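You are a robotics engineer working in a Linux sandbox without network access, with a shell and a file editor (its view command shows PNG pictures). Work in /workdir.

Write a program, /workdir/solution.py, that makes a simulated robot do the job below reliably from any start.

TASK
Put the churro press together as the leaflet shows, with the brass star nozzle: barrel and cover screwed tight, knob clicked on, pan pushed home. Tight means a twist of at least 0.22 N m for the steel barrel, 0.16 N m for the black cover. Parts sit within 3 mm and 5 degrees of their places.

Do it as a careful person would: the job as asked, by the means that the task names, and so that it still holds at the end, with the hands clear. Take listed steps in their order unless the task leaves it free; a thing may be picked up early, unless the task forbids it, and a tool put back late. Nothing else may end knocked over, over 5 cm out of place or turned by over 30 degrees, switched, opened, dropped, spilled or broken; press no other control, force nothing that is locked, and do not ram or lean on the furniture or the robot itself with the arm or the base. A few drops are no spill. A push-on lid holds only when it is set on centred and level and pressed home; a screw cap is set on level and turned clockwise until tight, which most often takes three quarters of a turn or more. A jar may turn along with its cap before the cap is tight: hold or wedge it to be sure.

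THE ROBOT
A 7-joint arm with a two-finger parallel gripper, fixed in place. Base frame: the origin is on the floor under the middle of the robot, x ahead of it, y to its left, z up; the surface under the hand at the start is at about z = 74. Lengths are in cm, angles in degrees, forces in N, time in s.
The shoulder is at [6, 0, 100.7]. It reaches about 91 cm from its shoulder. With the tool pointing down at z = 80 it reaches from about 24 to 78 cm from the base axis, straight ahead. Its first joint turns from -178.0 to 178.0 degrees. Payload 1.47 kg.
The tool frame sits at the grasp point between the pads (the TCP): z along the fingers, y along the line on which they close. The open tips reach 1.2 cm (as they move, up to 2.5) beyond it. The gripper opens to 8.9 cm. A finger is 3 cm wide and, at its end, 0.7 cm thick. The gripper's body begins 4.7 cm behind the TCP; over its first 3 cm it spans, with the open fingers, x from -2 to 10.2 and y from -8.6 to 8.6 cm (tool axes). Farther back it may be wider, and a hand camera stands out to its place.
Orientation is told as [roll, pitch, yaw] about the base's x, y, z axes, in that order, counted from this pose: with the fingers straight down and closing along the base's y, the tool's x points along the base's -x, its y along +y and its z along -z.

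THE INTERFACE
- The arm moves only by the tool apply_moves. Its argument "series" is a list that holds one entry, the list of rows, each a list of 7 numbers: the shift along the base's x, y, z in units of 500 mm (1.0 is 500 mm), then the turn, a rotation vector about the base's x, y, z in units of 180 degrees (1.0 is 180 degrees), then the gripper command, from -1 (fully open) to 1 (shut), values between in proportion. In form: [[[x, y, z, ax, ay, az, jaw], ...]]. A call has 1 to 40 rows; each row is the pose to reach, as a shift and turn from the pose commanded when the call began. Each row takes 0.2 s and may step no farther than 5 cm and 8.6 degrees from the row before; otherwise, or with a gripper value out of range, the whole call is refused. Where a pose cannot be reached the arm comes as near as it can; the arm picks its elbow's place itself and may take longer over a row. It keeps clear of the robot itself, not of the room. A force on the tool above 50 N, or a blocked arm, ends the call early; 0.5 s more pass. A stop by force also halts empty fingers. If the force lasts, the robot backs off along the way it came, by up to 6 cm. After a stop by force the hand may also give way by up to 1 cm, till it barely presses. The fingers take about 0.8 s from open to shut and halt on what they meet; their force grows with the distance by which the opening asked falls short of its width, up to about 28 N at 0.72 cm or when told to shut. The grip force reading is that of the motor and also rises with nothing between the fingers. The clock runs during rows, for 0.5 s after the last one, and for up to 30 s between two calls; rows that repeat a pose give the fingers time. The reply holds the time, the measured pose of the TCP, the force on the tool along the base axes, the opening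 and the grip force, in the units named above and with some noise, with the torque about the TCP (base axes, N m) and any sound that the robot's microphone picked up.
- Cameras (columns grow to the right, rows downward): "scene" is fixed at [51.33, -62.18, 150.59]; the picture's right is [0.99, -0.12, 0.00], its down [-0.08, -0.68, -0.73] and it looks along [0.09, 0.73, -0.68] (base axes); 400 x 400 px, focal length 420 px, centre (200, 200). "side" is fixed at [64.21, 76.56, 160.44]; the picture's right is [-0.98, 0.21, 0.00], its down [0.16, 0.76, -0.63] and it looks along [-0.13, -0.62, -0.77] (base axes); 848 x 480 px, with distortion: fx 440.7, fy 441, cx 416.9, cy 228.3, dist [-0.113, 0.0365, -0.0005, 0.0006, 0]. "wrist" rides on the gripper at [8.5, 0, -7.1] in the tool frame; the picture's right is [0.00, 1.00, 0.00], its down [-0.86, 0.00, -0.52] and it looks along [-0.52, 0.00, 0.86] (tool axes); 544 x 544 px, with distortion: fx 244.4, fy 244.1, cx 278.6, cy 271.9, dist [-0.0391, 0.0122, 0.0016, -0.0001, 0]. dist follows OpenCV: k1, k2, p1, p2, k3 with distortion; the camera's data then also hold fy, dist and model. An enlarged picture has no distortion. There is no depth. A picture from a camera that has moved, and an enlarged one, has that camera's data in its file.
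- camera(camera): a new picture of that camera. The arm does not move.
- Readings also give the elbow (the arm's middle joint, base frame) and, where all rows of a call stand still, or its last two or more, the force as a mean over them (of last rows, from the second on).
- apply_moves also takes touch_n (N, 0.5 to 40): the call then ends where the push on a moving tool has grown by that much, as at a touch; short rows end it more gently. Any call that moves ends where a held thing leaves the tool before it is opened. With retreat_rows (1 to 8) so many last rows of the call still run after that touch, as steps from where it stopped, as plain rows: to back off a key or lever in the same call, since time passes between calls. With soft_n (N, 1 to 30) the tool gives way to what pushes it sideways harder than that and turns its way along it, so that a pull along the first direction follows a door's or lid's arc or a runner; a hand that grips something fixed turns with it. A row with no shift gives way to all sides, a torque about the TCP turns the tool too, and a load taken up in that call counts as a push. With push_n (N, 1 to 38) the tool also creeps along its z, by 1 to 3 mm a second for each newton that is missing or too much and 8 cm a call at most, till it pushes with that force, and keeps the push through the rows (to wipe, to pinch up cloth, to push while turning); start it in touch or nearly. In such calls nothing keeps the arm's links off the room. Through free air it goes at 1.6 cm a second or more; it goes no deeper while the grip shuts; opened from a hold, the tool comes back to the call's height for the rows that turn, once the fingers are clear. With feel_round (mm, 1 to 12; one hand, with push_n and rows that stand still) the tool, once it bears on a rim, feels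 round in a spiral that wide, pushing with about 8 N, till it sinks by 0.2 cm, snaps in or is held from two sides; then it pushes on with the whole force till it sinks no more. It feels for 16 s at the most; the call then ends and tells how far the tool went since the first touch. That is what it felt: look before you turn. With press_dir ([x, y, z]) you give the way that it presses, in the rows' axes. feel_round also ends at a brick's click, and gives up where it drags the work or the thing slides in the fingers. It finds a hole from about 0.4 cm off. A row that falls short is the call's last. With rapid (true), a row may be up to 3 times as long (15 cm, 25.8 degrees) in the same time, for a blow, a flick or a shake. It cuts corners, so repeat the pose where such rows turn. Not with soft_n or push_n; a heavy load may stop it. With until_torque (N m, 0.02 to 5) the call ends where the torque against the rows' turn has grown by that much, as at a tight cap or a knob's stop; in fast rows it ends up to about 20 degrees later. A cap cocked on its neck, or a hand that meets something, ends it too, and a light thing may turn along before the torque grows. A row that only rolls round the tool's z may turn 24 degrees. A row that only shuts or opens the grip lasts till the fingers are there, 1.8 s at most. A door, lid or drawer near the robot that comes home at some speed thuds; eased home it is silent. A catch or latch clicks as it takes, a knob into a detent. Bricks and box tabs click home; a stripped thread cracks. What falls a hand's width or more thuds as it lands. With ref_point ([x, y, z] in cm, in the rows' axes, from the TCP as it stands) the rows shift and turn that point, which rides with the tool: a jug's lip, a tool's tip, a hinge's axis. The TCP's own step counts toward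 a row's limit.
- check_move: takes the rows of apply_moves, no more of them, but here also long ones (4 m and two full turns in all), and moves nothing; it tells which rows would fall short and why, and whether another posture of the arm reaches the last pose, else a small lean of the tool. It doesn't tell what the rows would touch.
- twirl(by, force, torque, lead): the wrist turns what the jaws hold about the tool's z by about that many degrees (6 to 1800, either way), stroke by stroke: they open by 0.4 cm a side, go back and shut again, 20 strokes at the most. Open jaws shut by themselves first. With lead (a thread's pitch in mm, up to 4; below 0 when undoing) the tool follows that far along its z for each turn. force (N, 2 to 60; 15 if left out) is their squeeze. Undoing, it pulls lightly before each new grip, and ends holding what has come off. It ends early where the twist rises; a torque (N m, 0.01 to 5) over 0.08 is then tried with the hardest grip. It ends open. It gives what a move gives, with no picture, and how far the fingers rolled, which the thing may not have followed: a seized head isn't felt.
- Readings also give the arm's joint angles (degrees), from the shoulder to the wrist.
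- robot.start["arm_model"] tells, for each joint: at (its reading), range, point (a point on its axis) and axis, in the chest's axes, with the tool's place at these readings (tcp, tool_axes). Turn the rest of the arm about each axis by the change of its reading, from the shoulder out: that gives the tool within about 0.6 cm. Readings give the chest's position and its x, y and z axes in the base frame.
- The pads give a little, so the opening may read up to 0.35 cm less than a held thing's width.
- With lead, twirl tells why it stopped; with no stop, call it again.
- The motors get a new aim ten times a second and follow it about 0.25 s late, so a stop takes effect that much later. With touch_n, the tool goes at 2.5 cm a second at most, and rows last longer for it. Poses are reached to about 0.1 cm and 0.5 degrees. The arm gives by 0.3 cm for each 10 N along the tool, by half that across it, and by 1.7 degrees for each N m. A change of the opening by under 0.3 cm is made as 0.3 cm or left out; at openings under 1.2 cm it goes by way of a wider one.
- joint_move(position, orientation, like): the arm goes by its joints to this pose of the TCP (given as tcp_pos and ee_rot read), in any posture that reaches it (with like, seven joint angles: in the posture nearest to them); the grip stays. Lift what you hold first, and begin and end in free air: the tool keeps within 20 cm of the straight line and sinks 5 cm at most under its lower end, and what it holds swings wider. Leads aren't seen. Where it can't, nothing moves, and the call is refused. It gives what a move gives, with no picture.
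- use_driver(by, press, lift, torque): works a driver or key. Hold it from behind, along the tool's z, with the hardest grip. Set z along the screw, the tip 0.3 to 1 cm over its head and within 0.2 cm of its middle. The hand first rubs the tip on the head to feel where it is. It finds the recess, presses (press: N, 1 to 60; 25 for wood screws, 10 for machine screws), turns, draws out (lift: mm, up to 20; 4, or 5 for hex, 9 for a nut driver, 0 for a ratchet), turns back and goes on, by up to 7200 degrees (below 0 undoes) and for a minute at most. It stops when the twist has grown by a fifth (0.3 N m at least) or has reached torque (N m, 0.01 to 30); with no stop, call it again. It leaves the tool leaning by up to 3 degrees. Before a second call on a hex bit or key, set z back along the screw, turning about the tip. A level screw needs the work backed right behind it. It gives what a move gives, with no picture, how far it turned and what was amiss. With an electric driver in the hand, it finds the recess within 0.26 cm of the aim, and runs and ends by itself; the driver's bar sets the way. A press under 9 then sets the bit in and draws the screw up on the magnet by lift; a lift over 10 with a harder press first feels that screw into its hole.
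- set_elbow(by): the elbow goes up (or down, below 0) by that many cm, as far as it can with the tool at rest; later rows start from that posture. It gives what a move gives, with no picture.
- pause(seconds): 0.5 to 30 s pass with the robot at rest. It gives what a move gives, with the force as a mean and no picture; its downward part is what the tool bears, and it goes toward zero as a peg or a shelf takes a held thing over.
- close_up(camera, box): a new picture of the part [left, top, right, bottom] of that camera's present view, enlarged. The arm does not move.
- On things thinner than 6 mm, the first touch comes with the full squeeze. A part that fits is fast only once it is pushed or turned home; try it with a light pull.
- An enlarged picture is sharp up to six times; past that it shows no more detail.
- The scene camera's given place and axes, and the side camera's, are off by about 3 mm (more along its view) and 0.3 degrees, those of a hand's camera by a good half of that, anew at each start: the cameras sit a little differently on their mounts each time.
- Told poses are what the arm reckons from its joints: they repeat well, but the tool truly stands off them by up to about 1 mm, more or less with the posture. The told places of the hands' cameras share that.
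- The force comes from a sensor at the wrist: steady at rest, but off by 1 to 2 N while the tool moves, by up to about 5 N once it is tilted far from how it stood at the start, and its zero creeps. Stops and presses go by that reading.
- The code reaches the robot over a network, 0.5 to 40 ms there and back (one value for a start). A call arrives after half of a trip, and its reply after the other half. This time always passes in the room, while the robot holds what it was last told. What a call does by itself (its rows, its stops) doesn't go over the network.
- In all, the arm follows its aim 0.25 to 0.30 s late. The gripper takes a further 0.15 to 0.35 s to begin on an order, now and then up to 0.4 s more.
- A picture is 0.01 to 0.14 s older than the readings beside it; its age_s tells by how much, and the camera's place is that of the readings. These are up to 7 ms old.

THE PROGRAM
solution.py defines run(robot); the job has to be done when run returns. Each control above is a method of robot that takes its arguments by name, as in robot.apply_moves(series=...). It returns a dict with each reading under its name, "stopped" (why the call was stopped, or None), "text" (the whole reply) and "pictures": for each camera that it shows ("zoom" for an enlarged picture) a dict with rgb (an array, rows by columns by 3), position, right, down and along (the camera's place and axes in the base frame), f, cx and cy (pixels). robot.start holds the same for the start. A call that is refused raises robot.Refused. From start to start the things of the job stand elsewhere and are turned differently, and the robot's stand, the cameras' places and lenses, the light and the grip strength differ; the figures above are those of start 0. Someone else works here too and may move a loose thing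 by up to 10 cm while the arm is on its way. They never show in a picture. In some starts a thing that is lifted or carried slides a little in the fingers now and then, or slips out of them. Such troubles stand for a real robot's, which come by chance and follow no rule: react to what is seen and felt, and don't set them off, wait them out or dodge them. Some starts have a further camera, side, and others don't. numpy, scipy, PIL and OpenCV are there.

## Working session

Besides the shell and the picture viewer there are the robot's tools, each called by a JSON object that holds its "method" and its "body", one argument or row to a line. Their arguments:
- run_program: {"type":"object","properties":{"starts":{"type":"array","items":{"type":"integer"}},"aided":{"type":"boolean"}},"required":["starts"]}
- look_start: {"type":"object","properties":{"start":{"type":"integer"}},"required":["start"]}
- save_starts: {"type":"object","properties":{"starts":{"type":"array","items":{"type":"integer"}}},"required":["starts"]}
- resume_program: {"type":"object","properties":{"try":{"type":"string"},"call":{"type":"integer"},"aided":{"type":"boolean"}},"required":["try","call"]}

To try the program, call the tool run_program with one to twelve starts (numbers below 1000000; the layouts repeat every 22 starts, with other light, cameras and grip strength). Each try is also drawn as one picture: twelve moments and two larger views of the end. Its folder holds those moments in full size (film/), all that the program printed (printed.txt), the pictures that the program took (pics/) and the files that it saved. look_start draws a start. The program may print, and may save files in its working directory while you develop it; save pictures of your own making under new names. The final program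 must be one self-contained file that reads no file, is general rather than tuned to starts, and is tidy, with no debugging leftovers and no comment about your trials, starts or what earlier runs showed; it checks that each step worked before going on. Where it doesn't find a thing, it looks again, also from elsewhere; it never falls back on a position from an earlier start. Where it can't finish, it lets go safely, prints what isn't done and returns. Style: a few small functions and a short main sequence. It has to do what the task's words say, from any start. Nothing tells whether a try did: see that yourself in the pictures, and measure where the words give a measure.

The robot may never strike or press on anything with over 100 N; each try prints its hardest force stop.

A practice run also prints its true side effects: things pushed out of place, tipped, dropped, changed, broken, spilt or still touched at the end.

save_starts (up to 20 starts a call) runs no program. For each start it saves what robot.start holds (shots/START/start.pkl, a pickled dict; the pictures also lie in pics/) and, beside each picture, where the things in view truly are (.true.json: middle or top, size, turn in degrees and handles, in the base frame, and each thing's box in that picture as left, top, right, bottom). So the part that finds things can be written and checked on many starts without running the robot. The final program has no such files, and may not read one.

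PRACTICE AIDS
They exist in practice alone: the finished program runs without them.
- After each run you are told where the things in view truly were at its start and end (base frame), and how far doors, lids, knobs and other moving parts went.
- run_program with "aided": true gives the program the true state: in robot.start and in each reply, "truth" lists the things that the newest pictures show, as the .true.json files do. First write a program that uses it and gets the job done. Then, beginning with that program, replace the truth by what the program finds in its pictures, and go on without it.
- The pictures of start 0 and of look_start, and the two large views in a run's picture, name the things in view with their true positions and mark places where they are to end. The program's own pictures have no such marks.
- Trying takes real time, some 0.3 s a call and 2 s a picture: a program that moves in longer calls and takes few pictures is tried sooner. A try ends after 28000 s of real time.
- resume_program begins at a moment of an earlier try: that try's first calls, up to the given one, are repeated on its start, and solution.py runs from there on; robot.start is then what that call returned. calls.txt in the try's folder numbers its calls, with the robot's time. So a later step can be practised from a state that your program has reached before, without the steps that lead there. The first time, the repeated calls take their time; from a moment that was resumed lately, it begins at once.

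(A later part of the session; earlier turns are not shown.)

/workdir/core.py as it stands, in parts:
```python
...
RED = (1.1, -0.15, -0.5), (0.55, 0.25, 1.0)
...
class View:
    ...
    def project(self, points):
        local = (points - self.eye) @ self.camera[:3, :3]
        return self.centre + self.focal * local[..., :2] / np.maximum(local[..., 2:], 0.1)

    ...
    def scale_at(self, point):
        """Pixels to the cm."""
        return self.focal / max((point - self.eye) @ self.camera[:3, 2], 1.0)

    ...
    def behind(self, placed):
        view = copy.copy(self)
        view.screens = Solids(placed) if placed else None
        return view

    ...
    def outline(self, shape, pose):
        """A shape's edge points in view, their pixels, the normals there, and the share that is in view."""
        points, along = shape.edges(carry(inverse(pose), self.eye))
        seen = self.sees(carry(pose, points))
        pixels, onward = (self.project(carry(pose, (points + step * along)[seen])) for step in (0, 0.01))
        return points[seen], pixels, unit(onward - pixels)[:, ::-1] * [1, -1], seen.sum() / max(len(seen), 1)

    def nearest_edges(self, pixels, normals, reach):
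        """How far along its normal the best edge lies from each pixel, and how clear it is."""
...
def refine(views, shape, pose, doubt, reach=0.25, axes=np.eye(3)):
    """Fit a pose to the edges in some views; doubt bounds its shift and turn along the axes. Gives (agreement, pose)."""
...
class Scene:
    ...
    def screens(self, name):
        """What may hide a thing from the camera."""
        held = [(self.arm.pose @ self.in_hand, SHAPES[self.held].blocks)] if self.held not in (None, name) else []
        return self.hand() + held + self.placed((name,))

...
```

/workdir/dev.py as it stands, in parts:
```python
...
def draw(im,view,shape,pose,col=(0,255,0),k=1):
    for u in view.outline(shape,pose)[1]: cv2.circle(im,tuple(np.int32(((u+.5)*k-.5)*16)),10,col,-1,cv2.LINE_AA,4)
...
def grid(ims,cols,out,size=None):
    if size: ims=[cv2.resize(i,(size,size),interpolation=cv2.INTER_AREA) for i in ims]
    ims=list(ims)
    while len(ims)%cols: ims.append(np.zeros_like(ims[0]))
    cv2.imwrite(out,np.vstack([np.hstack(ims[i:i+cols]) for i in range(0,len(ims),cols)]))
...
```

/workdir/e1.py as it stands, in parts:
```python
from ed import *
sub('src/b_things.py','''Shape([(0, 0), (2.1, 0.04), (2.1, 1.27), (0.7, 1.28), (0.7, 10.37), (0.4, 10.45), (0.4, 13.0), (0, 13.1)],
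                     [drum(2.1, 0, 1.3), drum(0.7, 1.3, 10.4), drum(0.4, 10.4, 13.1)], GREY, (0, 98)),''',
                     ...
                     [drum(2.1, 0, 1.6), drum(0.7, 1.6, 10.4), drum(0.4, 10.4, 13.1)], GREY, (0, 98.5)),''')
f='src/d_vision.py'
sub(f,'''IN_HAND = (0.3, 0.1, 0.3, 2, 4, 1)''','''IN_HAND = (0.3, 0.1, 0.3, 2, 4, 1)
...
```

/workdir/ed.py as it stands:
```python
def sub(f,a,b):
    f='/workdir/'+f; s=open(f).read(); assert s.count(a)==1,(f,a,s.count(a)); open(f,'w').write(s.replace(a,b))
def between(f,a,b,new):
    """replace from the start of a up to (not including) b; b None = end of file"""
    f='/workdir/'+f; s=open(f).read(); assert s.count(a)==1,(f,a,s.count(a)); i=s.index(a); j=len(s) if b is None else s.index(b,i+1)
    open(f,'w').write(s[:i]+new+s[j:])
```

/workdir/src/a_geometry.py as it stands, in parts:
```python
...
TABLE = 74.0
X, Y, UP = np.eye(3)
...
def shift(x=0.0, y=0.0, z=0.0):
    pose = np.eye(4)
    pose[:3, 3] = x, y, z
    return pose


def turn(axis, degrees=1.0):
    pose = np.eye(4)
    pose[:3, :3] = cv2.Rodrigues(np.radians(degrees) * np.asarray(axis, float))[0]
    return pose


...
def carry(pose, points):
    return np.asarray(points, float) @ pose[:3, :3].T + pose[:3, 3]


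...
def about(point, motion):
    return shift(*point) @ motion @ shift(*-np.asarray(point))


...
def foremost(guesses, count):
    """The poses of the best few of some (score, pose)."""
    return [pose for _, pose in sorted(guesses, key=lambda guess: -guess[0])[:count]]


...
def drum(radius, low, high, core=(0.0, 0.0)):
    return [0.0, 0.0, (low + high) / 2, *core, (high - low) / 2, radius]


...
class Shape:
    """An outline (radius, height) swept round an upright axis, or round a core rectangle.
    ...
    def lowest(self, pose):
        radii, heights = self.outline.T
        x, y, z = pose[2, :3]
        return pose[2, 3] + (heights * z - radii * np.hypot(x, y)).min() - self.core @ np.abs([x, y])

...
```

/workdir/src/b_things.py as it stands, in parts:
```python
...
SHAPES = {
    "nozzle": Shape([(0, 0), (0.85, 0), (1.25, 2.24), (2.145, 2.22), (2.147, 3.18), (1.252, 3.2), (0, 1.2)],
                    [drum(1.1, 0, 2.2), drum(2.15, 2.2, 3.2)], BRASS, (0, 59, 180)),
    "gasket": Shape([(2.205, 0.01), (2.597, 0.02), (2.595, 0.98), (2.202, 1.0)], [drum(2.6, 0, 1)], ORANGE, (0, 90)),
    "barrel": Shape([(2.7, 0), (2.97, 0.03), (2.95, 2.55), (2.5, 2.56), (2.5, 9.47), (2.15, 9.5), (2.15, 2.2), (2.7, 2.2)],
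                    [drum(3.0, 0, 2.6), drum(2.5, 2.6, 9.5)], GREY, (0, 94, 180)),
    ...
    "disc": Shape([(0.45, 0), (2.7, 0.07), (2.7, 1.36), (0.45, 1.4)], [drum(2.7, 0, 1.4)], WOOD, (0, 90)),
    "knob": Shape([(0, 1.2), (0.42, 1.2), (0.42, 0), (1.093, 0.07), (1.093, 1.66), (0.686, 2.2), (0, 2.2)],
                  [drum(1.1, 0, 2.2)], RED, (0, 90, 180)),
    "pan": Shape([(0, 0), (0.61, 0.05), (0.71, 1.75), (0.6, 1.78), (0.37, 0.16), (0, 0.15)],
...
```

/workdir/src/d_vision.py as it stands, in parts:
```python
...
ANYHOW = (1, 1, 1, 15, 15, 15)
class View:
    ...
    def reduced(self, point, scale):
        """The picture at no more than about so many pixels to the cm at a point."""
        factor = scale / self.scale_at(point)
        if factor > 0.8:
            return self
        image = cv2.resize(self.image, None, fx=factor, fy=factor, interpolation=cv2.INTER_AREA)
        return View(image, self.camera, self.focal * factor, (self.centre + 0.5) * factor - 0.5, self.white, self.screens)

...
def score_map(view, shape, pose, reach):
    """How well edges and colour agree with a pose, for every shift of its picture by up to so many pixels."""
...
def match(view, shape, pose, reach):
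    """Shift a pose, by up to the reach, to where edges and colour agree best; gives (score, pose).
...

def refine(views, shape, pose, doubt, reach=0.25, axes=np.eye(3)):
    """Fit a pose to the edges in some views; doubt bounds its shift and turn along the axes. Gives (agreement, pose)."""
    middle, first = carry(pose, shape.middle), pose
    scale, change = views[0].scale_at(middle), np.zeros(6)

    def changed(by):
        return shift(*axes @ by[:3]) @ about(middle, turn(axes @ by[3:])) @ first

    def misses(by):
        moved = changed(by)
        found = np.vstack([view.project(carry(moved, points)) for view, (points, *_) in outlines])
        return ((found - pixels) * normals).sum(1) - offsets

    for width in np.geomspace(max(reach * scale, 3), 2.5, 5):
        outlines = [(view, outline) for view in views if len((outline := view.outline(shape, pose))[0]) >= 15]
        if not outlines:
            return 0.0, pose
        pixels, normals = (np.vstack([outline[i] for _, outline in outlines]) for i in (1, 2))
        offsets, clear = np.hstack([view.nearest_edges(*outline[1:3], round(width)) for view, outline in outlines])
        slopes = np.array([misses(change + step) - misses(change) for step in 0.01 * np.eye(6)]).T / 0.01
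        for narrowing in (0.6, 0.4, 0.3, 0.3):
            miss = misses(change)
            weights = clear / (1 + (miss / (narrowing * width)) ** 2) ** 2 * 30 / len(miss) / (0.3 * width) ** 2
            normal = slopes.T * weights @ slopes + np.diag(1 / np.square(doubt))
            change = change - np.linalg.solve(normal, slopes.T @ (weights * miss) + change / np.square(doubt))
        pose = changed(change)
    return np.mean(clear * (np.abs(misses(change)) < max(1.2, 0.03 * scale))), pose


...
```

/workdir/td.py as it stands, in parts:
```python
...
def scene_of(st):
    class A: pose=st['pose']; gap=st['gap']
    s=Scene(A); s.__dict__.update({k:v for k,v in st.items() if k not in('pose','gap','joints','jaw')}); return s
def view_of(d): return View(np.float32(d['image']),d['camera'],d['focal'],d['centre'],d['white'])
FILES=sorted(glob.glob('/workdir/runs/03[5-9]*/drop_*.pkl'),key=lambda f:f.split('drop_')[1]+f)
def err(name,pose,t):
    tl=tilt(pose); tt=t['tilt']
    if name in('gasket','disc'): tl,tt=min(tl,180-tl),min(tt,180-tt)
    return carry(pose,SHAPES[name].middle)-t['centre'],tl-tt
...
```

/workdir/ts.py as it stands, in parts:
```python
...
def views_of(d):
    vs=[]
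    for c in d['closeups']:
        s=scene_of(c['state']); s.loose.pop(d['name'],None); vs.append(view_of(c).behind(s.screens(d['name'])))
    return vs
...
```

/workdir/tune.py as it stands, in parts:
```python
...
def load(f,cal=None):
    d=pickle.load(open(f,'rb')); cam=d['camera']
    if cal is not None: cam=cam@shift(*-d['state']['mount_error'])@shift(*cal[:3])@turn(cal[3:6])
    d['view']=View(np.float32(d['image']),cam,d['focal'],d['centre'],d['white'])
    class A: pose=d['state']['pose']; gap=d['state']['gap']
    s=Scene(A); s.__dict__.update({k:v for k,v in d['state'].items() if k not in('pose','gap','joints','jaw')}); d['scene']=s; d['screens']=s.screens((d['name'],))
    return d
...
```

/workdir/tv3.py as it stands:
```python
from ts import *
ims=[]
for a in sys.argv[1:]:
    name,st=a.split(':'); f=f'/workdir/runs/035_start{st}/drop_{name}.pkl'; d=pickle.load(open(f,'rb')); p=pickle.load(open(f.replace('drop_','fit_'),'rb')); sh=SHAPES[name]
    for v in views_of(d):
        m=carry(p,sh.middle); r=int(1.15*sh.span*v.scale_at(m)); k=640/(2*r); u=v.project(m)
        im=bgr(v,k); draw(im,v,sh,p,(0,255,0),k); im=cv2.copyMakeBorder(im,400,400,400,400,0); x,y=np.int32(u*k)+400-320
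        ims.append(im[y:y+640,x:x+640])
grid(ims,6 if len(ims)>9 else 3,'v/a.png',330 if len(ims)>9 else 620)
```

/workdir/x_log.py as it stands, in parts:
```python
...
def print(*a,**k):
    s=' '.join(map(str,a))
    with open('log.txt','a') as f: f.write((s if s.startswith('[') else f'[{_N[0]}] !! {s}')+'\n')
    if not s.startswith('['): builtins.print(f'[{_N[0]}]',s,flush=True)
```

View /workdir/v/a.png

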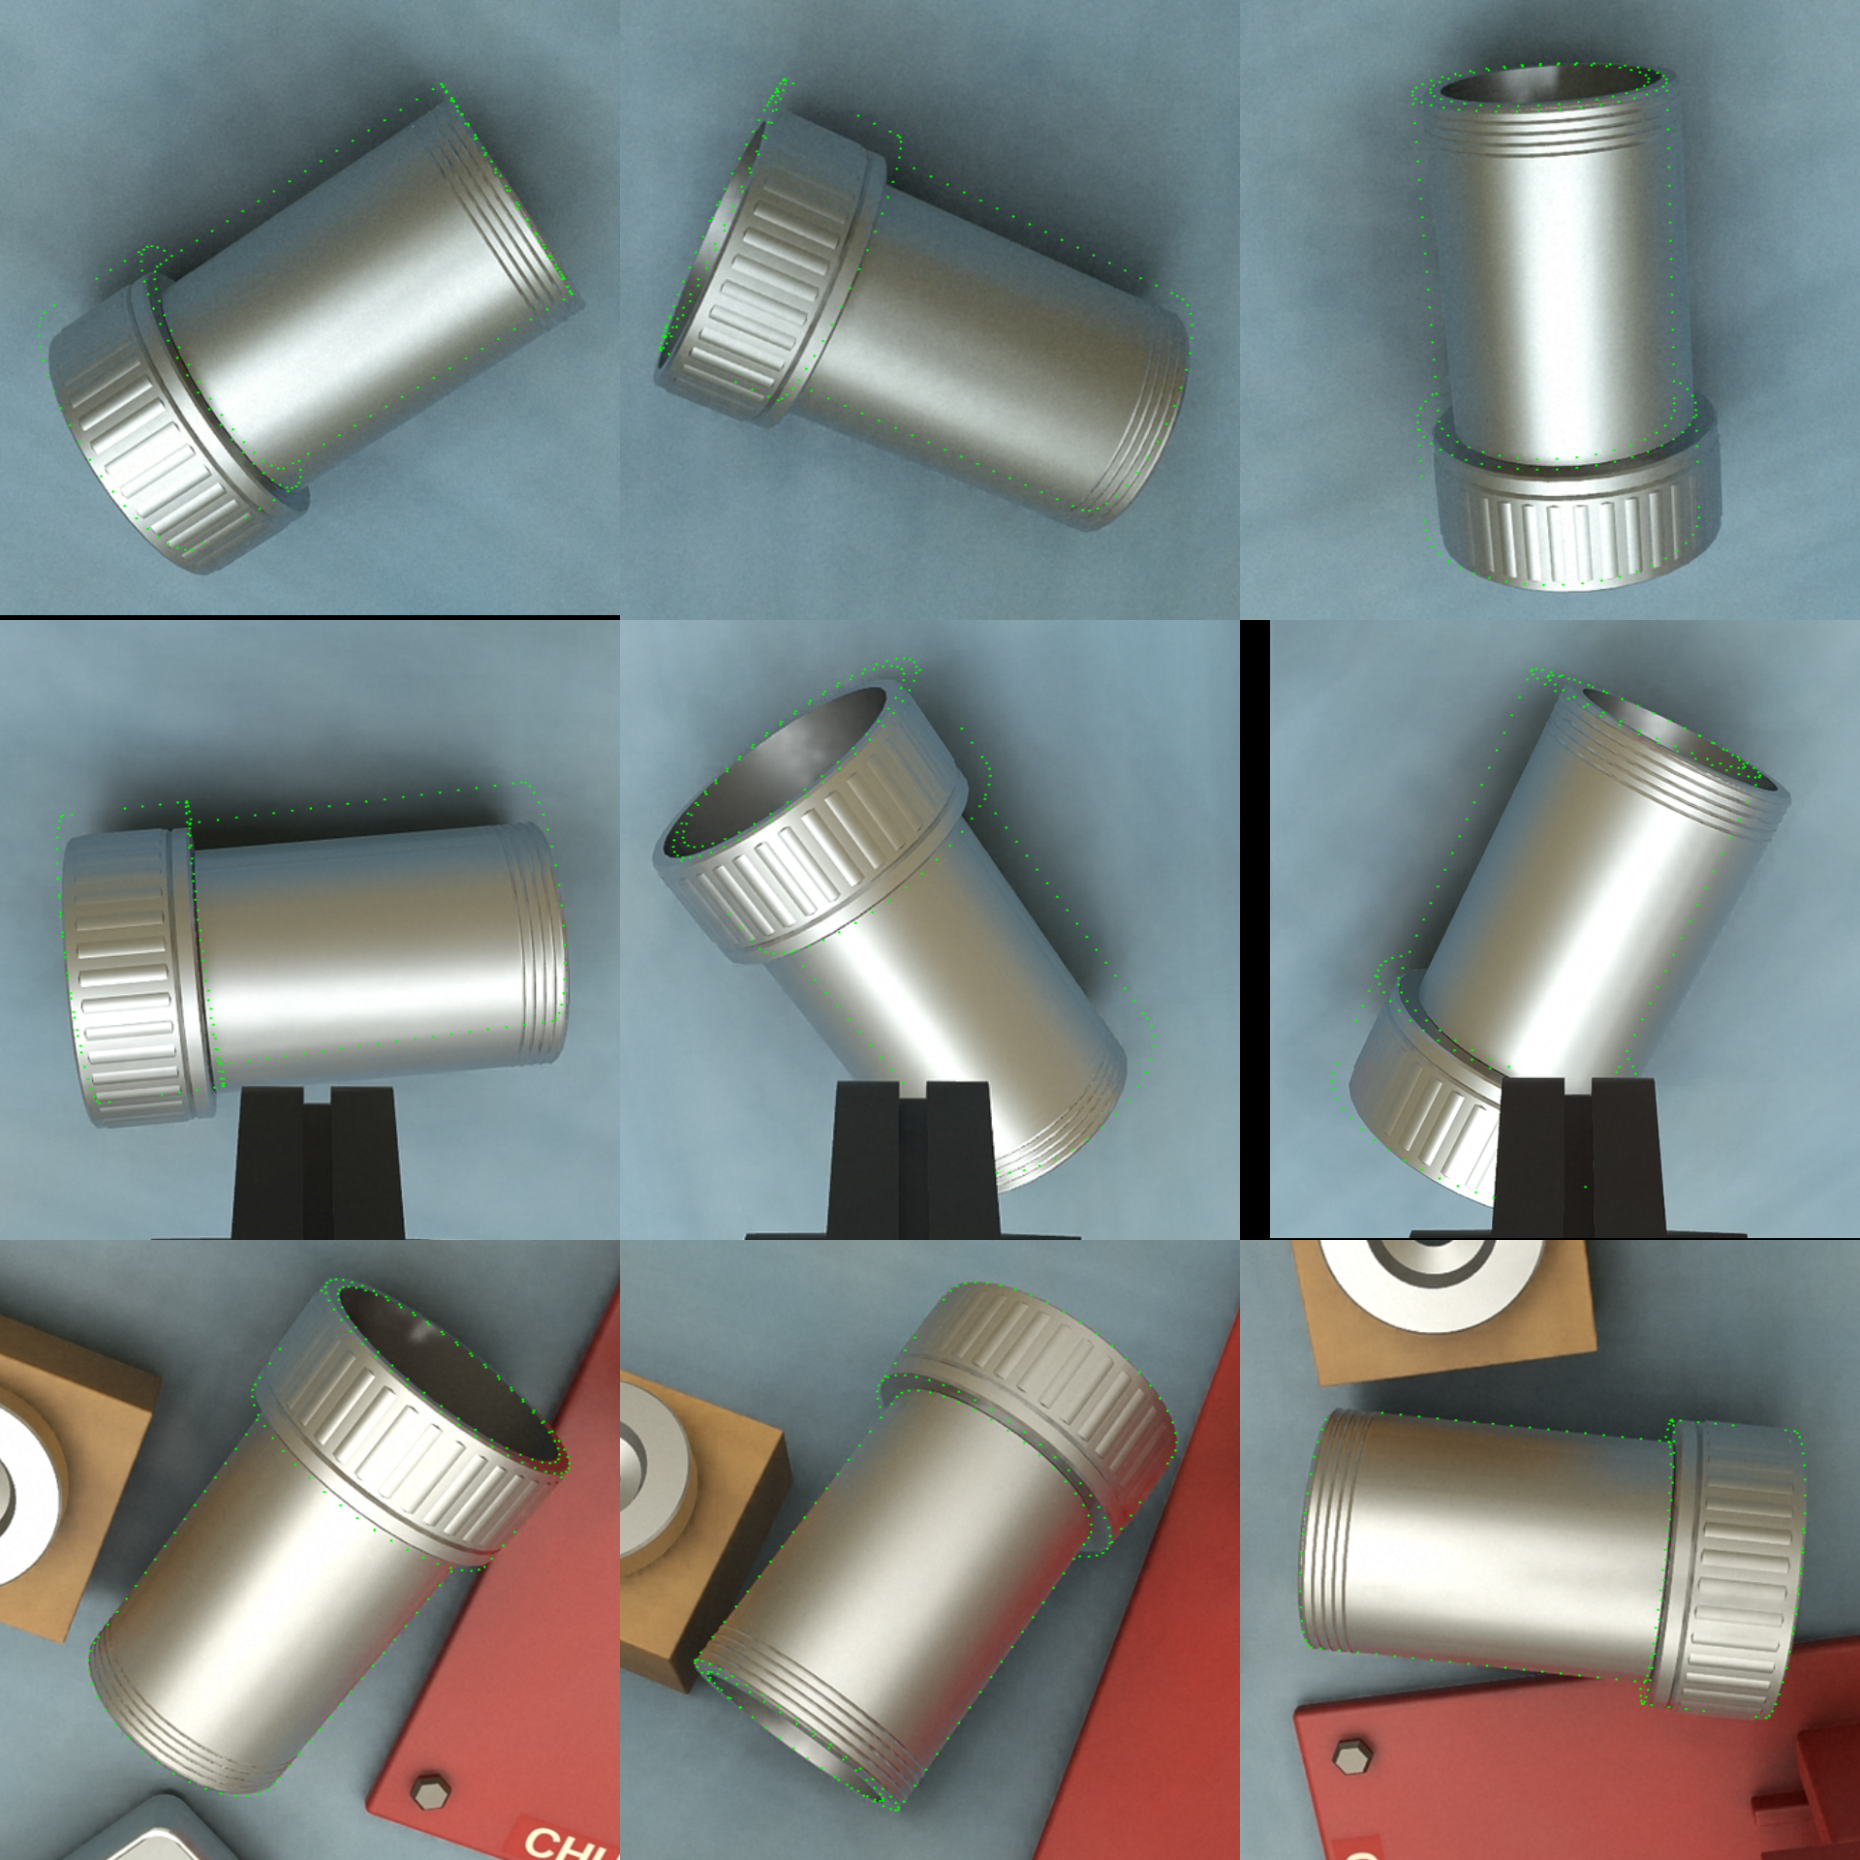

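```bash
cd /workdir && python3 tv3.py knob:7 knob:8 knob:2 knob:1 pan:2 pan:6 cover:9 nozzle:12
```

```text
(no output)
```

View /workdir/v/a.png

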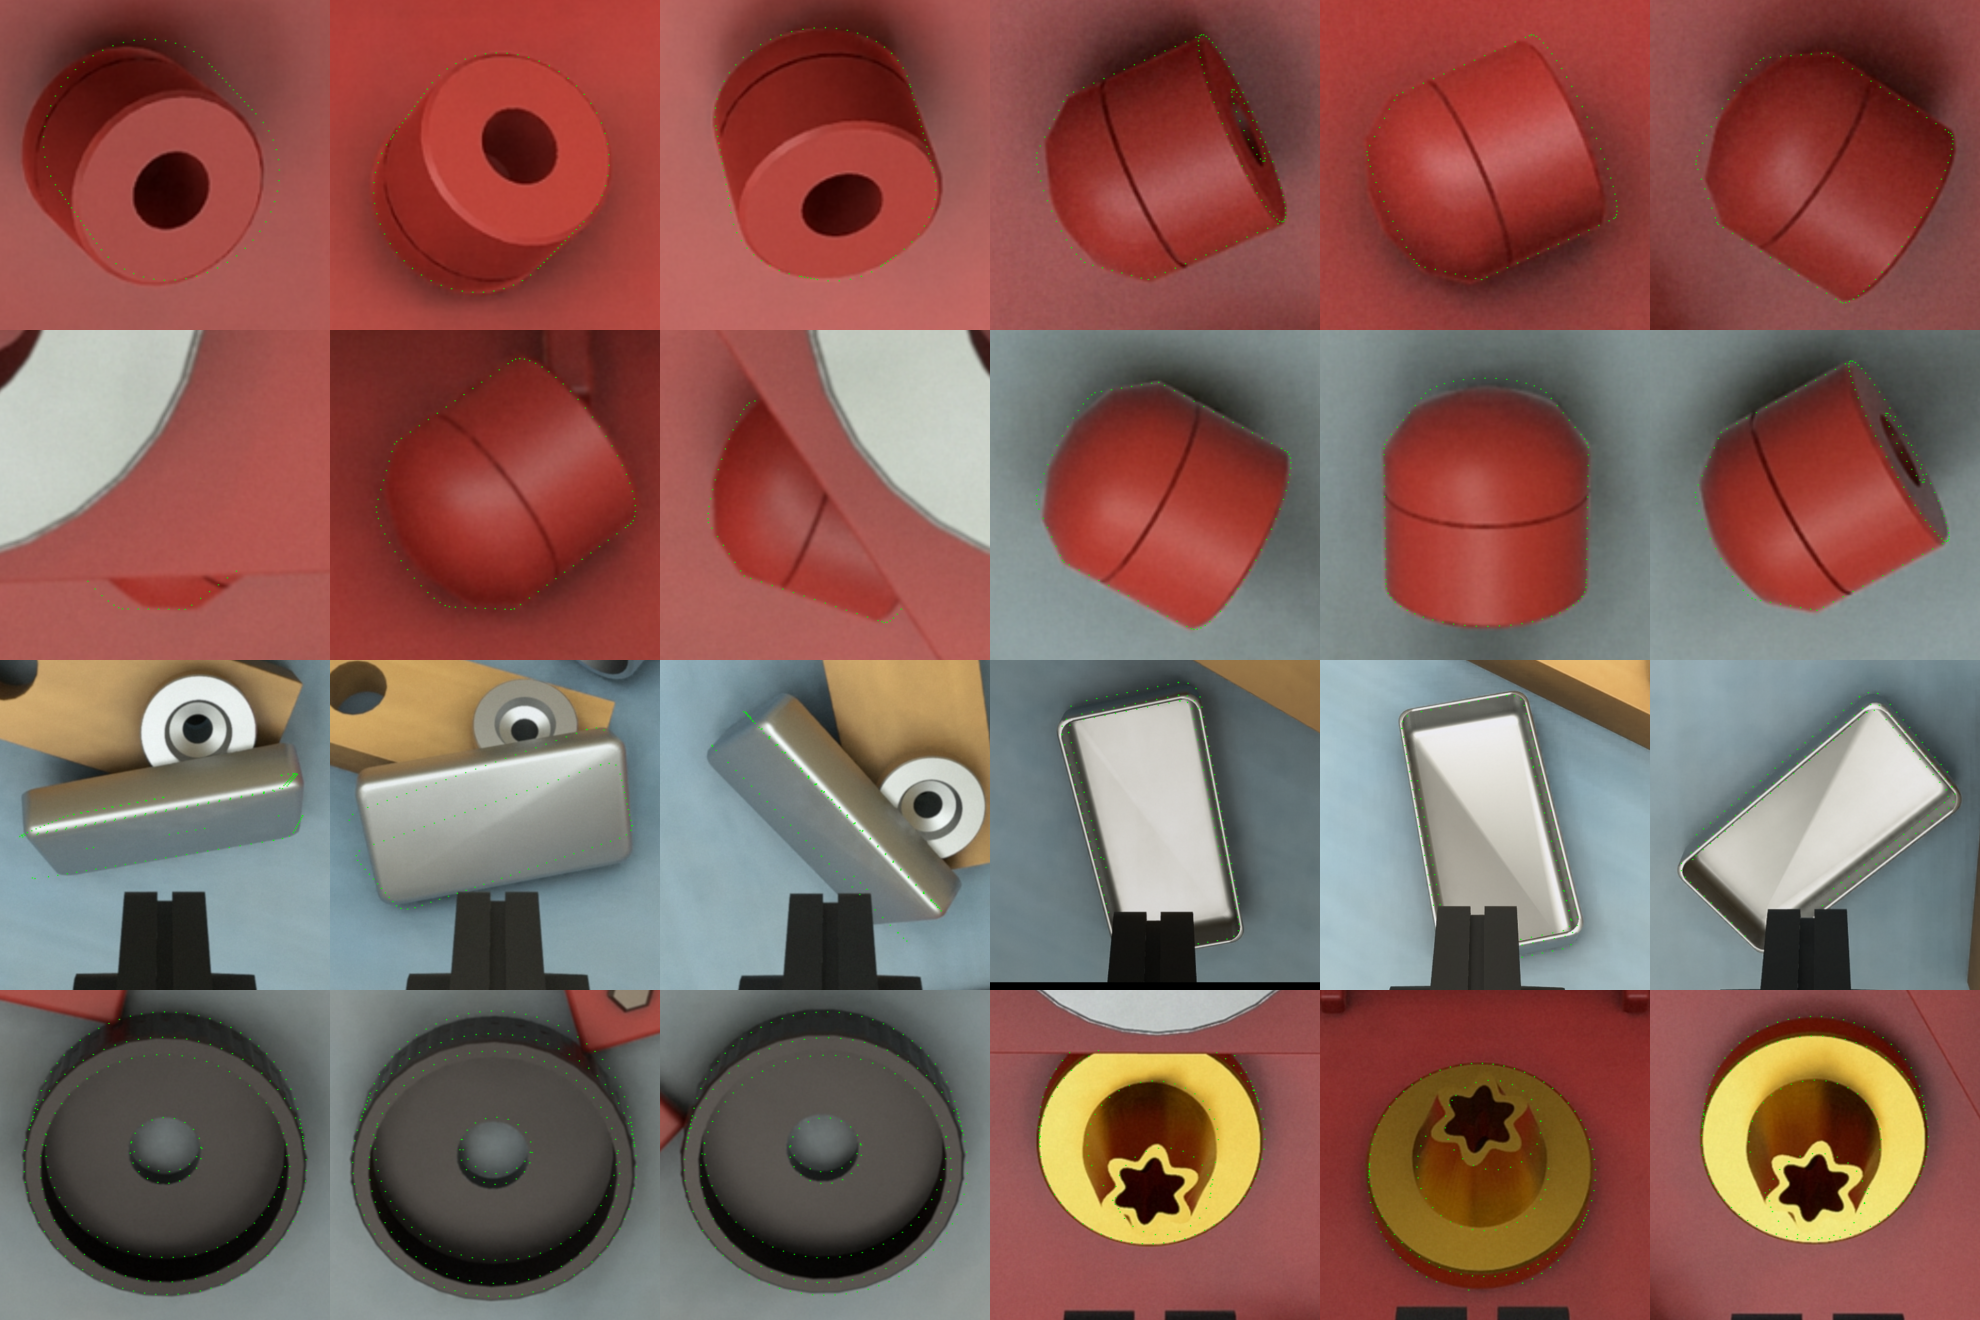

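```bash
cd /workdir && cat > fitk.py <<'E'
from ts import *
def mk(q):
    g,h1,r2,h2,h3,r=q
    return Shape([(0, 1.2), (0.42, 1.2), (0.42, 0), (r, 0.05), (r, g), (r-0.003, g), (r-0.003, h1), (r2, h2), (0, h3)],[drum(1.1, 0, 2.2)], RED, (0, 90, 180))
data=[]
for st in (1,12,8):
    f=f'/workdir/runs/035_start{st}/drop_knob.pkl'; d=pickle.load(open(f,'rb')); p=pickle.load(open(f.replace('drop_','fit_'),'rb'))
    for v in views_of(d): data.append([v.behind(None),p])
q=np.array([1.2,1.55,0.72,2.05,2.2,1.093]); D=(0.2,0.2,0.2,3,3,3)
def ev(q,upd=False):
    sh=mk(q); a=[]
    for x in data:
        g,p=refine([x[0]],sh,x[1],D,0.15 if upd else 0.04); 
        _,pix,n,_=x[0].outline(sh,p); o,c=x[0].nearest_edges(pix,n,4)
        a.append(np.mean(c*np.exp(-(o/2)**2)))
        if upd: x[1]=p
    return np.mean(a)
ev(q,True); b=ev(q); print(b)
for step in (0.08,0.04,0.02):
    for i in range(6):
        for s in (-1,1):
            while True:
                q2=q.copy(); q2[i]+=s*step; e=ev(q2)
                if e>b+1e-3: b,q=e,q2
                else: break
    ev(q,True); b=ev(q); print(b,q)
ims=[]
for v,p in data:
    sh=mk(q); m=carry(p,sh.middle); r=int(1.15*sh.span*v.scale_at(m)); k=640/(2*r); u=v.project(m)
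    im=bgr(v,k); draw(im,v,sh,p,(0,255,0),k); im=cv2.copyMakeBorder(im,400,400,400,400,0); x,y=np.int32(u*k)+400-320
    ims.append(im[y:y+640,x:x+640])
grid(ims[:6],3,'v/a.png',500)
E
OMP_NUM_THREADS=1 python3 fitk.py
```

```text
0.833392747596759
0.8523846100804428 [1.2   1.63  0.72  2.05  2.12  1.093]
0.8722731578173298 [1.16  1.63  0.76  2.05  2.12  1.093]
0.8885464469694342 [1.14  1.61  0.72  2.05  2.12  1.093]
```

View /workdir/v/a.png

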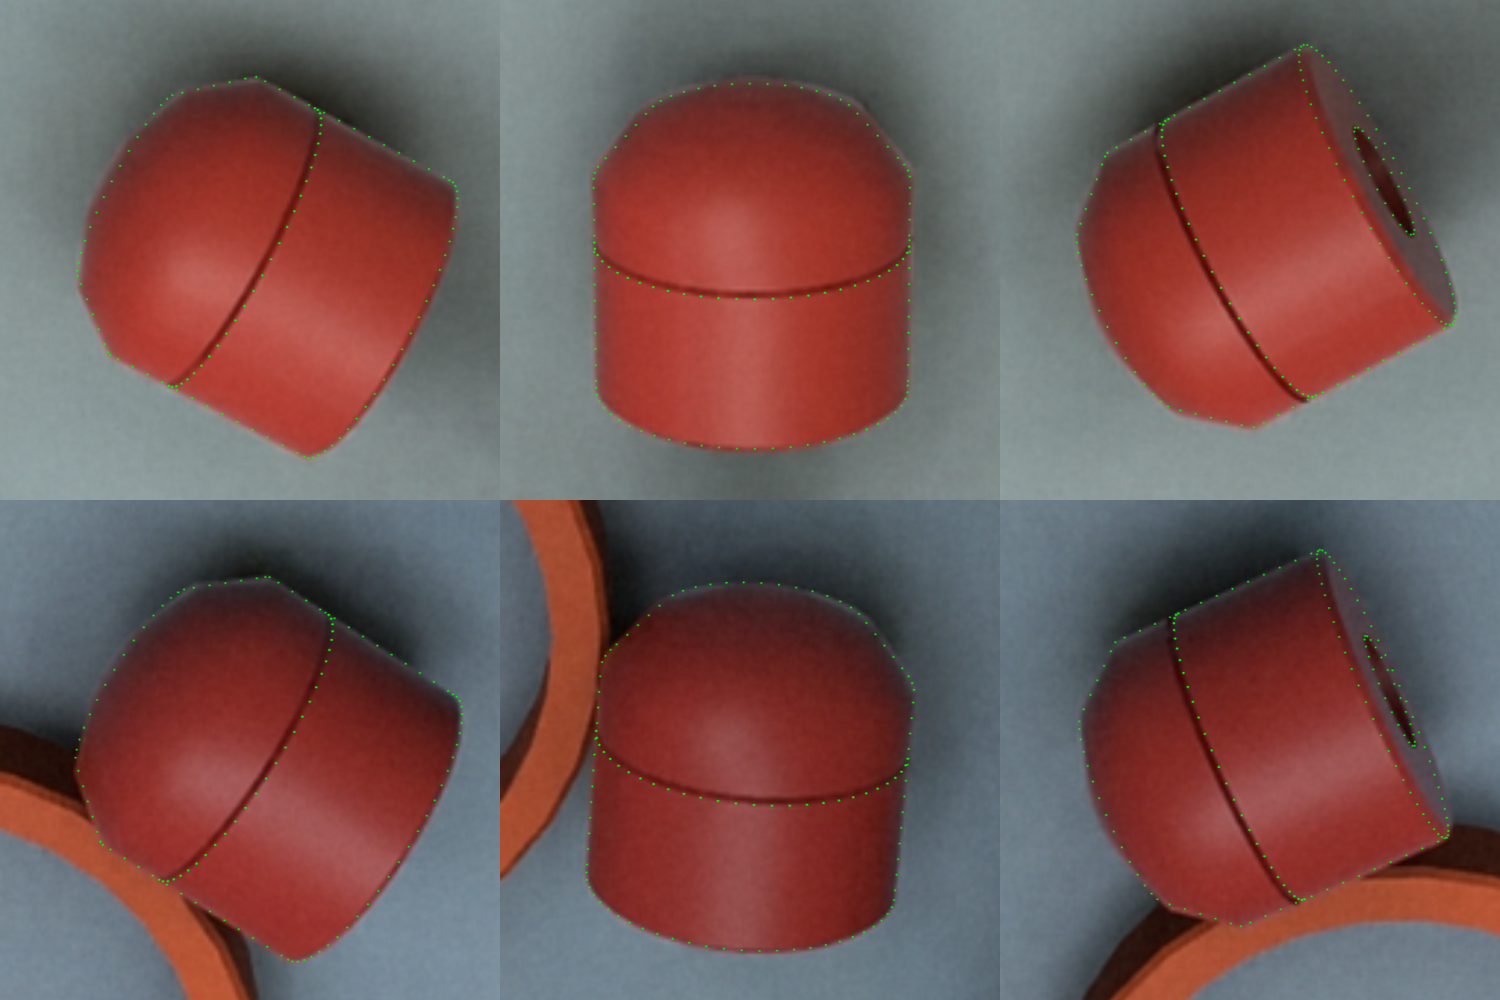

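```bash
cd /workdir && python3 - <<'E'
from ed import *
sub('src/b_things.py','''Shape([(0, 1.2), (0.42, 1.2), (0.42, 0), (1.093, 0.07), (1.093, 1.66), (0.686, 2.2), (0, 2.2)],
                  [drum''','''Shape([(0, 1.2), (0.42, 1.2), (0.42, 0), (1.093, 0.07), (1.093, 1.18), (1.09, 1.18), (1.09, 1.65), (0.72, 2.09),
                   (0, 2.2)], [drum''')
sub('src/d_vision.py','''def refine(views,''','''def match_in_space(views, shape, pose, reach):
    """Shift a pose any way, by up to the reach, to where several views agree best; gives (score, pose)."""
    middle, scores = carry(pose, shape.middle), 0.0
    steps = np.linspace(-reach, reach, 3 + 2 * int(reach * views[0].scale_at(middle)))
    shifts = np.stack(np.meshgrid(steps, steps, steps), -1).reshape(-1, 3)
    for view in views:
        columns, rows = np.int32(np.round(view.project(middle + shifts) - view.project(middle))).T
        pixels = np.abs([columns, rows]).max()
        scores += score_map(view, shape, pose, pixels)[rows + pixels, columns + pixels] / len(views)
    scores *= shape.lowest(pose) + shifts[:, 2] > TABLE - 0.3 - 0.1 * shape.span
    return scores.max(), shift(*shifts[scores.argmax()]) @ pose


def refine(views,''')
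E
./build.sh && cat > ts.py <<'E'
from td import *
import sys
def every_way(shape, step):
    for lean in range(0, 181, step):
        for yaw in np.linspace(0, 360, 1 + int(360 / step * np.sin(np.radians(lean))), endpoint=False):
            for spin in range(0, 1 if shape.round else 180, step):
                yield turn(UP, yaw) @ turn(Y, lean) @ turn(UP, spin) @ shift(*-shape.middle)
PX=int(sys.argv[1]) if len(sys.argv)>1 and sys.argv[1].isdigit() else 16
NV=int(sys.argv[2]) if len(sys.argv)>2 and sys.argv[2].isdigit() else 3
def study(views, shape, spot, dbg=None):
    rough=[view.reduced(spot, PX/shape.span).behind(None) for view in views]
    mid=[view.reduced(spot,30/shape.span**0.5) for view in views]
    t0=time.time()
    guesses=[match_in_space(rough,shape,shift(*spot)@way,1.5+0.3*shape.span) for way in every_way(shape,15 if shape.round else 18)]
    t1=time.time()
    G=foremost(guesses,24)
    G=[match_in_space(mid,shape,refine(mid,shape,p,ANYHOW,0.15*shape.span)[1],0.2*shape.span) for p in G]
    G=foremost(G,8); G+=[p@about(shape.middle,turn(X,180)) for p in G[:2]]
    t2=time.time(); out=[]
    for p in G:
        p=match_in_space(mid,shape,p,0.2*shape.span)[1]
        a,p=refine(mid,shape,p,ANYHOW,0.06*shape.span)
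        F=[]
        for v,c in zip(views,mid):
            g,q=refine([v],shape,p,(0.2,0.2,0.2,1,1,1),0.15); o=v.outline(shape,q)
            F.append((g,match(c,shape,q,0.1)[0],len(o[0]),o[3]))
        out.append((a,np.array(F),p))
    return out,t1-t0,t2-t1,time.time()-t2
def views_of(d):
    vs=[]
    for c in d['closeups']:
        s=scene_of(c['state']); s.loose.pop(d['name'],None); vs.append(view_of(c).behind(s.screens(d['name'])))
    return vs
def one(f):
    d=pickle.load(open(f,'rb')); name,t=d['name'],d['truth']; out=f"{f.split('/')[3][9:]:>2} {name:7} z{t['centre'][2]} t{t['tilt']:<3}"
    vs=views_of(d)[:NV]; rng=np.random.default_rng(len(f)+int(t['yaw'])+360)
    g,*T=study(vs,SHAPES[name],np.array(t['centre'])+rng.uniform(-1,1,3))
    return out,f,[(a,F,p,*err(name,p,t)) for a,F,p in g],T
if __name__=='__main__':
    fs=[f for f in FILES if len(sys.argv)<4 or any(n in f for n in sys.argv[3:])]
    with Pool(2) as P: R=P.map(one,fs,1)
    pickle.dump(R,open('v/R.pkl','wb')); print(np.mean([r[3] for r in R],0))
E
cat > tf.py <<'E'
from dev import *
R=pickle.load(open('v/R.pkl','rb'))
rules={'ag*m':lambda a,F:np.mean(F[:,0]*F[:,1]),'joint':lambda a,F:a*np.mean(F[:,1]),'m':lambda a,F:np.mean(F[:,1]),'ag':lambda a,F:np.mean(F[:,0]),
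'n.3':lambda a,F:np.mean(F[:,0]*F[:,1]*F[:,2]**0.3),'n.5':lambda a,F:np.mean(F[:,0]*F[:,1]*F[:,2]**0.5),'n1':lambda a,F:np.mean(F[:,0]*F[:,1]*F[:,2]),'llr':lambda a,F:np.sum((F[:,0]-0.4)*F[:,2]),'jn':lambda a,F:a*np.mean(F[:,0]*F[:,1]*F[:,2]**0.5)}
for k,rule in rules.items():
    bad=[];ratio=[]
    for out,f,g,T in R:
        sc=np.array([rule(a,F) for a,F,*_ in g]); ok=np.array([np.linalg.norm(e)<0.6 and abs(an)<8 for *_,e,an in g]); far=np.array([np.linalg.norm(e)>1 or abs(an)>20 for *_,e,an in g])
        if not ok[sc.argmax()]: bad.append(out[:10]+('' if ok.any() else '(none)'))
        elif far.any(): ratio.append((round(sc[far].max()/sc.max(),2),out[:10]))
    print(k,bad,[(float(a),b) for a,b in sorted(ratio)[::-1][:5]])
import sys
if len(sys.argv)>1:
  for out,f,g,T in R:
    a,F,p,e,an=max(g,key=lambda x:rules[sys.argv[1]](x[0],x[1])); pickle.dump(p,open(f.replace('drop_','fit_'),'wb'))
    print(out,f"{np.mean(F[:,0]*F[:,1]):.2f} j{a:.2f}",F[:,0].round(2),e.round(1),round(an))
E
time OMP_NUM_THREADS=1 python3 ts.py 16 3 && python3 tf.py
```

```text
[2.805 2.134 1.871]
ag*m [' 1 knob   (none)', '12 knob   (none)', ' 2 knob   (none)', ' 7 knob   ', ' 8 knob   (none)'] [(0.94, ' 9 pan    '), (0.88, ' 9 cover  '), (0.81, ' 6 knob   '), (0.81, ' 0 pan    '), (0.75, ' 6 pan    ')]
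joint [' 1 knob   (none)', '12 knob   (none)', ' 2 knob   (none)', ' 7 knob   ', ' 8 knob   (none)', ' 6 pan    '] [(0.95, ' 9 pan    '), (0.84, ' 6 knob   '), (0.83, ' 1 pan    '), (0.82, ' 9 cover  '), (0.8, '11 pan    ')]
m [' 1 knob   (none)', '12 knob   (none)', ' 2 knob   (none)', ' 7 knob   ', ' 8 knob   (none)'] [(0.98, ' 6 knob   '), (0.94, ' 9 cover  '), (0.94, ' 6 pan    '), (0.92, ' 1 pan    '), (0.91, ' 9 pan    ')]
ag [' 1 knob   (none)', '12 knob   (none)', ' 2 knob   (none)', ' 7 knob   ', ' 8 knob   (none)', ' 9 pan    '] [(0.94, ' 9 cover  '), (0.92, ' 0 pan    '), (0.88, ' 5 pan    '), (0.87, '11 plunger'), (0.87, ' 1 pan    ')]
n.3 [' 1 knob   (none)', '12 knob   (none)', ' 2 knob   (none)', ' 7 knob   ', ' 8 knob   (none)'] [(0.83, ' 9 pan    '), (0.79, ' 2 pan    '), (0.78, ' 6 knob   '), (0.76, ' 9 cover  '), (0.73, ' 0 pan    ')]
n.5 [' 1 knob   (none)', '12 knob   (none)', ' 2 knob   (none)', ' 7 knob   ', ' 8 knob   (none)'] [(0.88, ' 2 pan    '), (0.79, '11 pan    '), (0.77, ' 6 knob   '), (0.76, ' 9 pan    '), (0.68, ' 9 cover  ')]
n1 [' 1 knob   (none)', '12 knob   (none)', ' 2 knob   (none)', ' 8 knob   (none)', '11 pan    ', ' 2 pan    '] [(0.94, ' 7 knob   '), (0.77, ' 6 knob   '), (0.66, '11 plunger'), (0.63, ' 9 pan    '), (0.59, ' 8 cover  ')]
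llr [' 1 knob   (none)', '12 knob   (none)', ' 2 knob   (none)', ' 7 knob   ', ' 8 knob   (none)'] [(0.73, ' 6 knob   '), (0.72, ' 2 pan    '), (0.71, ' 9 pan    '), (0.69, ' 8 cover  '), (0.55, ' 0 pan    ')]
jn [' 1 knob   (none)', '12 knob   (none)', ' 2 knob   (none)', ' 7 knob   ', ' 8 knob   (none)'] [(0.82, ' 9 pan    '), (0.73, ' 2 pan    '), (0.72, ' 6 pan    '), (0.71, '11 pan    '), (0.68, ' 6 knob   ')]
real	3m3.686s
user	5m55.604s
sys	0m0.607s
```

```bash
cd /workdir && python3 - <<'E'
from ed import *
between('ts.py',"    G=foremost(guesses,24)","    t2=time.time()",'''    G=[]
    for p in foremost(guesses,len(guesses)):
        if len(G)<NH and all(p[:,2]@q[:,2]<0.93 or (not shape.round and abs(p[:,0]@q[:,0])<0.93) for q in G): G.append(p)
    G=[refine(mid,shape,p,ANYHOW,0.15*shape.span)[1] for p in G]
''')
sub('ts.py',"def study(","NH=20\ndef study(")
E
time OMP_NUM_THREADS=1 python3 ts.py 16 3 knob pan && python3 tf.py llr && python3 - <<'E'
from dev import *
R=pickle.load(open('/workdir/v/R.pkl','rb'))
for out,f,g,T in R: print(out,[i for i,(*_,e,an) in enumerate(g) if np.linalg.norm(e)<0.6 and abs(an)<8])
E
```

```text
[5.912 1.315 3.706]
ag*m [' 1 knob   ', '12 knob   ', ' 2 knob   ', ' 8 knob   '] [(0.87, ' 9 pan    '), (0.81, ' 6 knob   '), (0.81, ' 0 pan    '), (0.78, '12 pan    '), (0.75, ' 7 knob   ')]
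joint [' 1 knob   ', '12 knob   ', ' 2 knob   ', ' 8 knob   ', ' 6 pan    '] [(0.9, ' 9 pan    '), (0.89, ' 7 knob   '), (0.86, '12 pan    '), (0.83, ' 6 knob   '), (0.81, '11 pan    ')]
m [' 1 knob   ', '12 knob   ', ' 2 knob   ', ' 8 knob   '] [(0.95, ' 6 knob   '), (0.93, ' 9 pan    '), (0.93, ' 6 pan    '), (0.9, ' 7 knob   '), (0.88, '12 pan    ')]
ag [' 1 knob   ', '12 knob   ', ' 2 knob   ', ' 8 knob   '] [(0.94, ' 0 pan    '), (0.92, ' 9 pan    '), (0.88, '12 pan    '), (0.83, ' 6 knob   '), (0.82, ' 7 knob   ')]
n.3 [' 1 knob   ', '12 knob   ', ' 2 knob   ', ' 8 knob   '] [(0.79, ' 9 pan    '), (0.79, ' 2 pan    '), (0.78, ' 6 knob   '), (0.72, ' 0 pan    '), (0.69, '12 pan    ')]
n.5 [' 1 knob   ', '12 knob   ', ' 2 knob   ', ' 8 knob   '] [(0.88, ' 2 pan    '), (0.77, ' 6 knob   '), (0.74, '11 pan    '), (0.74, ' 9 pan    '), (0.67, ' 0 pan    ')]
n1 [' 1 knob   ', '12 knob   ', ' 2 knob   ', ' 8 knob   ', ' 2 pan    '] [(0.98, '11 pan    '), (0.74, ' 6 knob   '), (0.64, ' 9 pan    '), (0.56, ' 0 pan    '), (0.53, '12 pan    ')]
llr [' 1 knob   ', '12 knob   ', ' 2 knob   ', ' 8 knob   '] [(0.73, ' 2 pan    '), (0.65, ' 6 knob   '), (0.61, ' 0 pan    '), (0.56, ' 9 pan    '), (0.52, '12 pan    ')]
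jn [' 1 knob   ', '12 knob   ', ' 2 knob   ', ' 8 knob   '] [(0.79, ' 2 pan    '), (0.76, ' 9 pan    '), (0.72, ' 6 pan    '), (0.7, '11 pan    '), (0.67, ' 6 knob   ')]
 1 knob    z75.1 t90  0.24 j0.56 [0.51 0.58 0.53] [ 0.1  0.1 -0.3] 74
12 knob    z75.1 t89  0.22 j0.56 [0.51 0.65 0.55] [ 0.  -0.  -0.2] 76
 2 knob    z75.7 t90  0.19 j0.41 [0.55 0.52 0.53] [ 0.   0.  -0.1] 50
 6 knob    z77.1 t0   0.56 j0.82 [0.91 0.9  0.95] [ 0.1 -0.  -0.1] 2
 7 knob    z75.7 t158 0.41 j0.55 [0.7  0.67 0.7 ] [0.  0.2 0.2] -7
 8 knob    z75.7 t90  0.24 j0.51 [0.54 0.55 0.64] [-0.1 -0.  -0.3] 56
 0 pan     z74.9 t0   0.51 j0.72 [0.61 0.65 0.69] [0.2 0.  0. ] 4
 1 pan     z74.9 t0   0.54 j0.81 [0.83 0.71 0.63] [ 0.2 -0.  -0.1] 2
11 pan     z76.2 t149 0.45 j0.61 [0.84 0.52 0.72] [ 0.1 -0.  -0.2] 2
12 pan     z75.2 t4   0.63 j0.76 [0.91 0.79 0.74] [ 0.  -0.1 -0.1] -1
 2 pan     z76.5 t135 0.37 j0.71 [0.72 0.63 0.64] [ 0.2  0.2 -0. ] 1
 5 pan     z74.9 t0   0.61 j0.75 [0.91 0.76 0.62] [-0.  -0.1  0.1] 2
 6 pan     z74.9 t0   0.62 j0.70 [0.79 0.8  0.81] [ 0.3 -0.1 -0. ] 1
 9 pan     z75.3 t5   0.45 j0.68 [0.63 0.64 0.57] [0.  0.2 0. ] 5
 1 knob    z75.1 t90  [17]
12 knob    z75.1 t89  [18]
 2 knob    z75.7 t90  [13]
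 6 knob    z77.1 t0   [3]
 7 knob    z75.7 t158 [1]
 8 knob    z75.7 t90  [16]
 0 pan     z74.9 t0   [1]
 1 pan     z74.9 t0   [0, 5, 6]
11 pan     z76.2 t149 [3, 5]
12 pan     z75.2 t4   [2]
 2 pan     z76.5 t135 [2]
 5 pan     z74.9 t0   [1, 2, 5]
 6 pan     z74.9 t0   [0, 3]
 9 pan     z75.3 t5   [5, 7]
real	1m17.717s
user	2m31.541s
sys	0m0.249s
```

```bash
cd /workdir && python3 - <<'E'
from dev import *
R=pickle.load(open('/workdir/v/R.pkl','rb'))
for out,f,g,T in R[:6]:
    for i,(a,F,p,e,an) in enumerate(g):
        if np.linalg.norm(e)<0.6 and abs(an)<8: print(out,round(a,2),F.T.round(2).tolist(),e,an); pickle.dump(p,open(f.replace('drop_','fit_'),'wb'))
E
python3 tv3.py knob:1 knob:12
```

```text
 1 knob    z75.1 t90  0.48 [[0.53, 0.39, 0.45], [0.45, 0.36, 0.27], [143.0, 143.0, 144.0], [1.0, 1.0, 1.0]] [ 0.184 -0.264 -0.358] -4.756460423794124
12 knob    z75.1 t89  0.44 [[0.53, 0.49, 0.48], [0.31, 0.27, 0.29], [193.0, 138.0, 193.0], [1.0, 1.0, 1.0]] [-0.132 -0.114  0.239] -2.9500586090820917
 2 knob    z75.7 t90  0.39 [[0.42, 0.38, 0.42], [0.22, 0.13, 0.36], [55.0, 199.0, 102.0], [0.38, 1.0, 0.72]] [-0.235 -0.425  0.009] -7.677601365767913
 6 knob    z77.1 t0   0.82 [[0.91, 0.9, 0.95], [0.58, 0.57, 0.69], [136.0, 138.0, 139.0], [1.0, 1.0, 1.0]] [ 0.14  -0.029 -0.115] 1.6509523519646931
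 7 knob    z75.7 t158 0.55 [[0.7, 0.67, 0.7], [0.55, 0.58, 0.64], [189.0, 190.0, 196.0], [1.0, 1.0, 1.0]] [0.025 0.158 0.164] -6.907603214995419
 8 knob    z75.7 t90  0.5 [[0.47, 0.55, 0.48], [0.41, 0.35, 0.26], [144.0, 184.0, 140.0], [1.0, 0.95, 1.0]] [ 0.205 -0.078 -0.409] -1.1573831409385207
```

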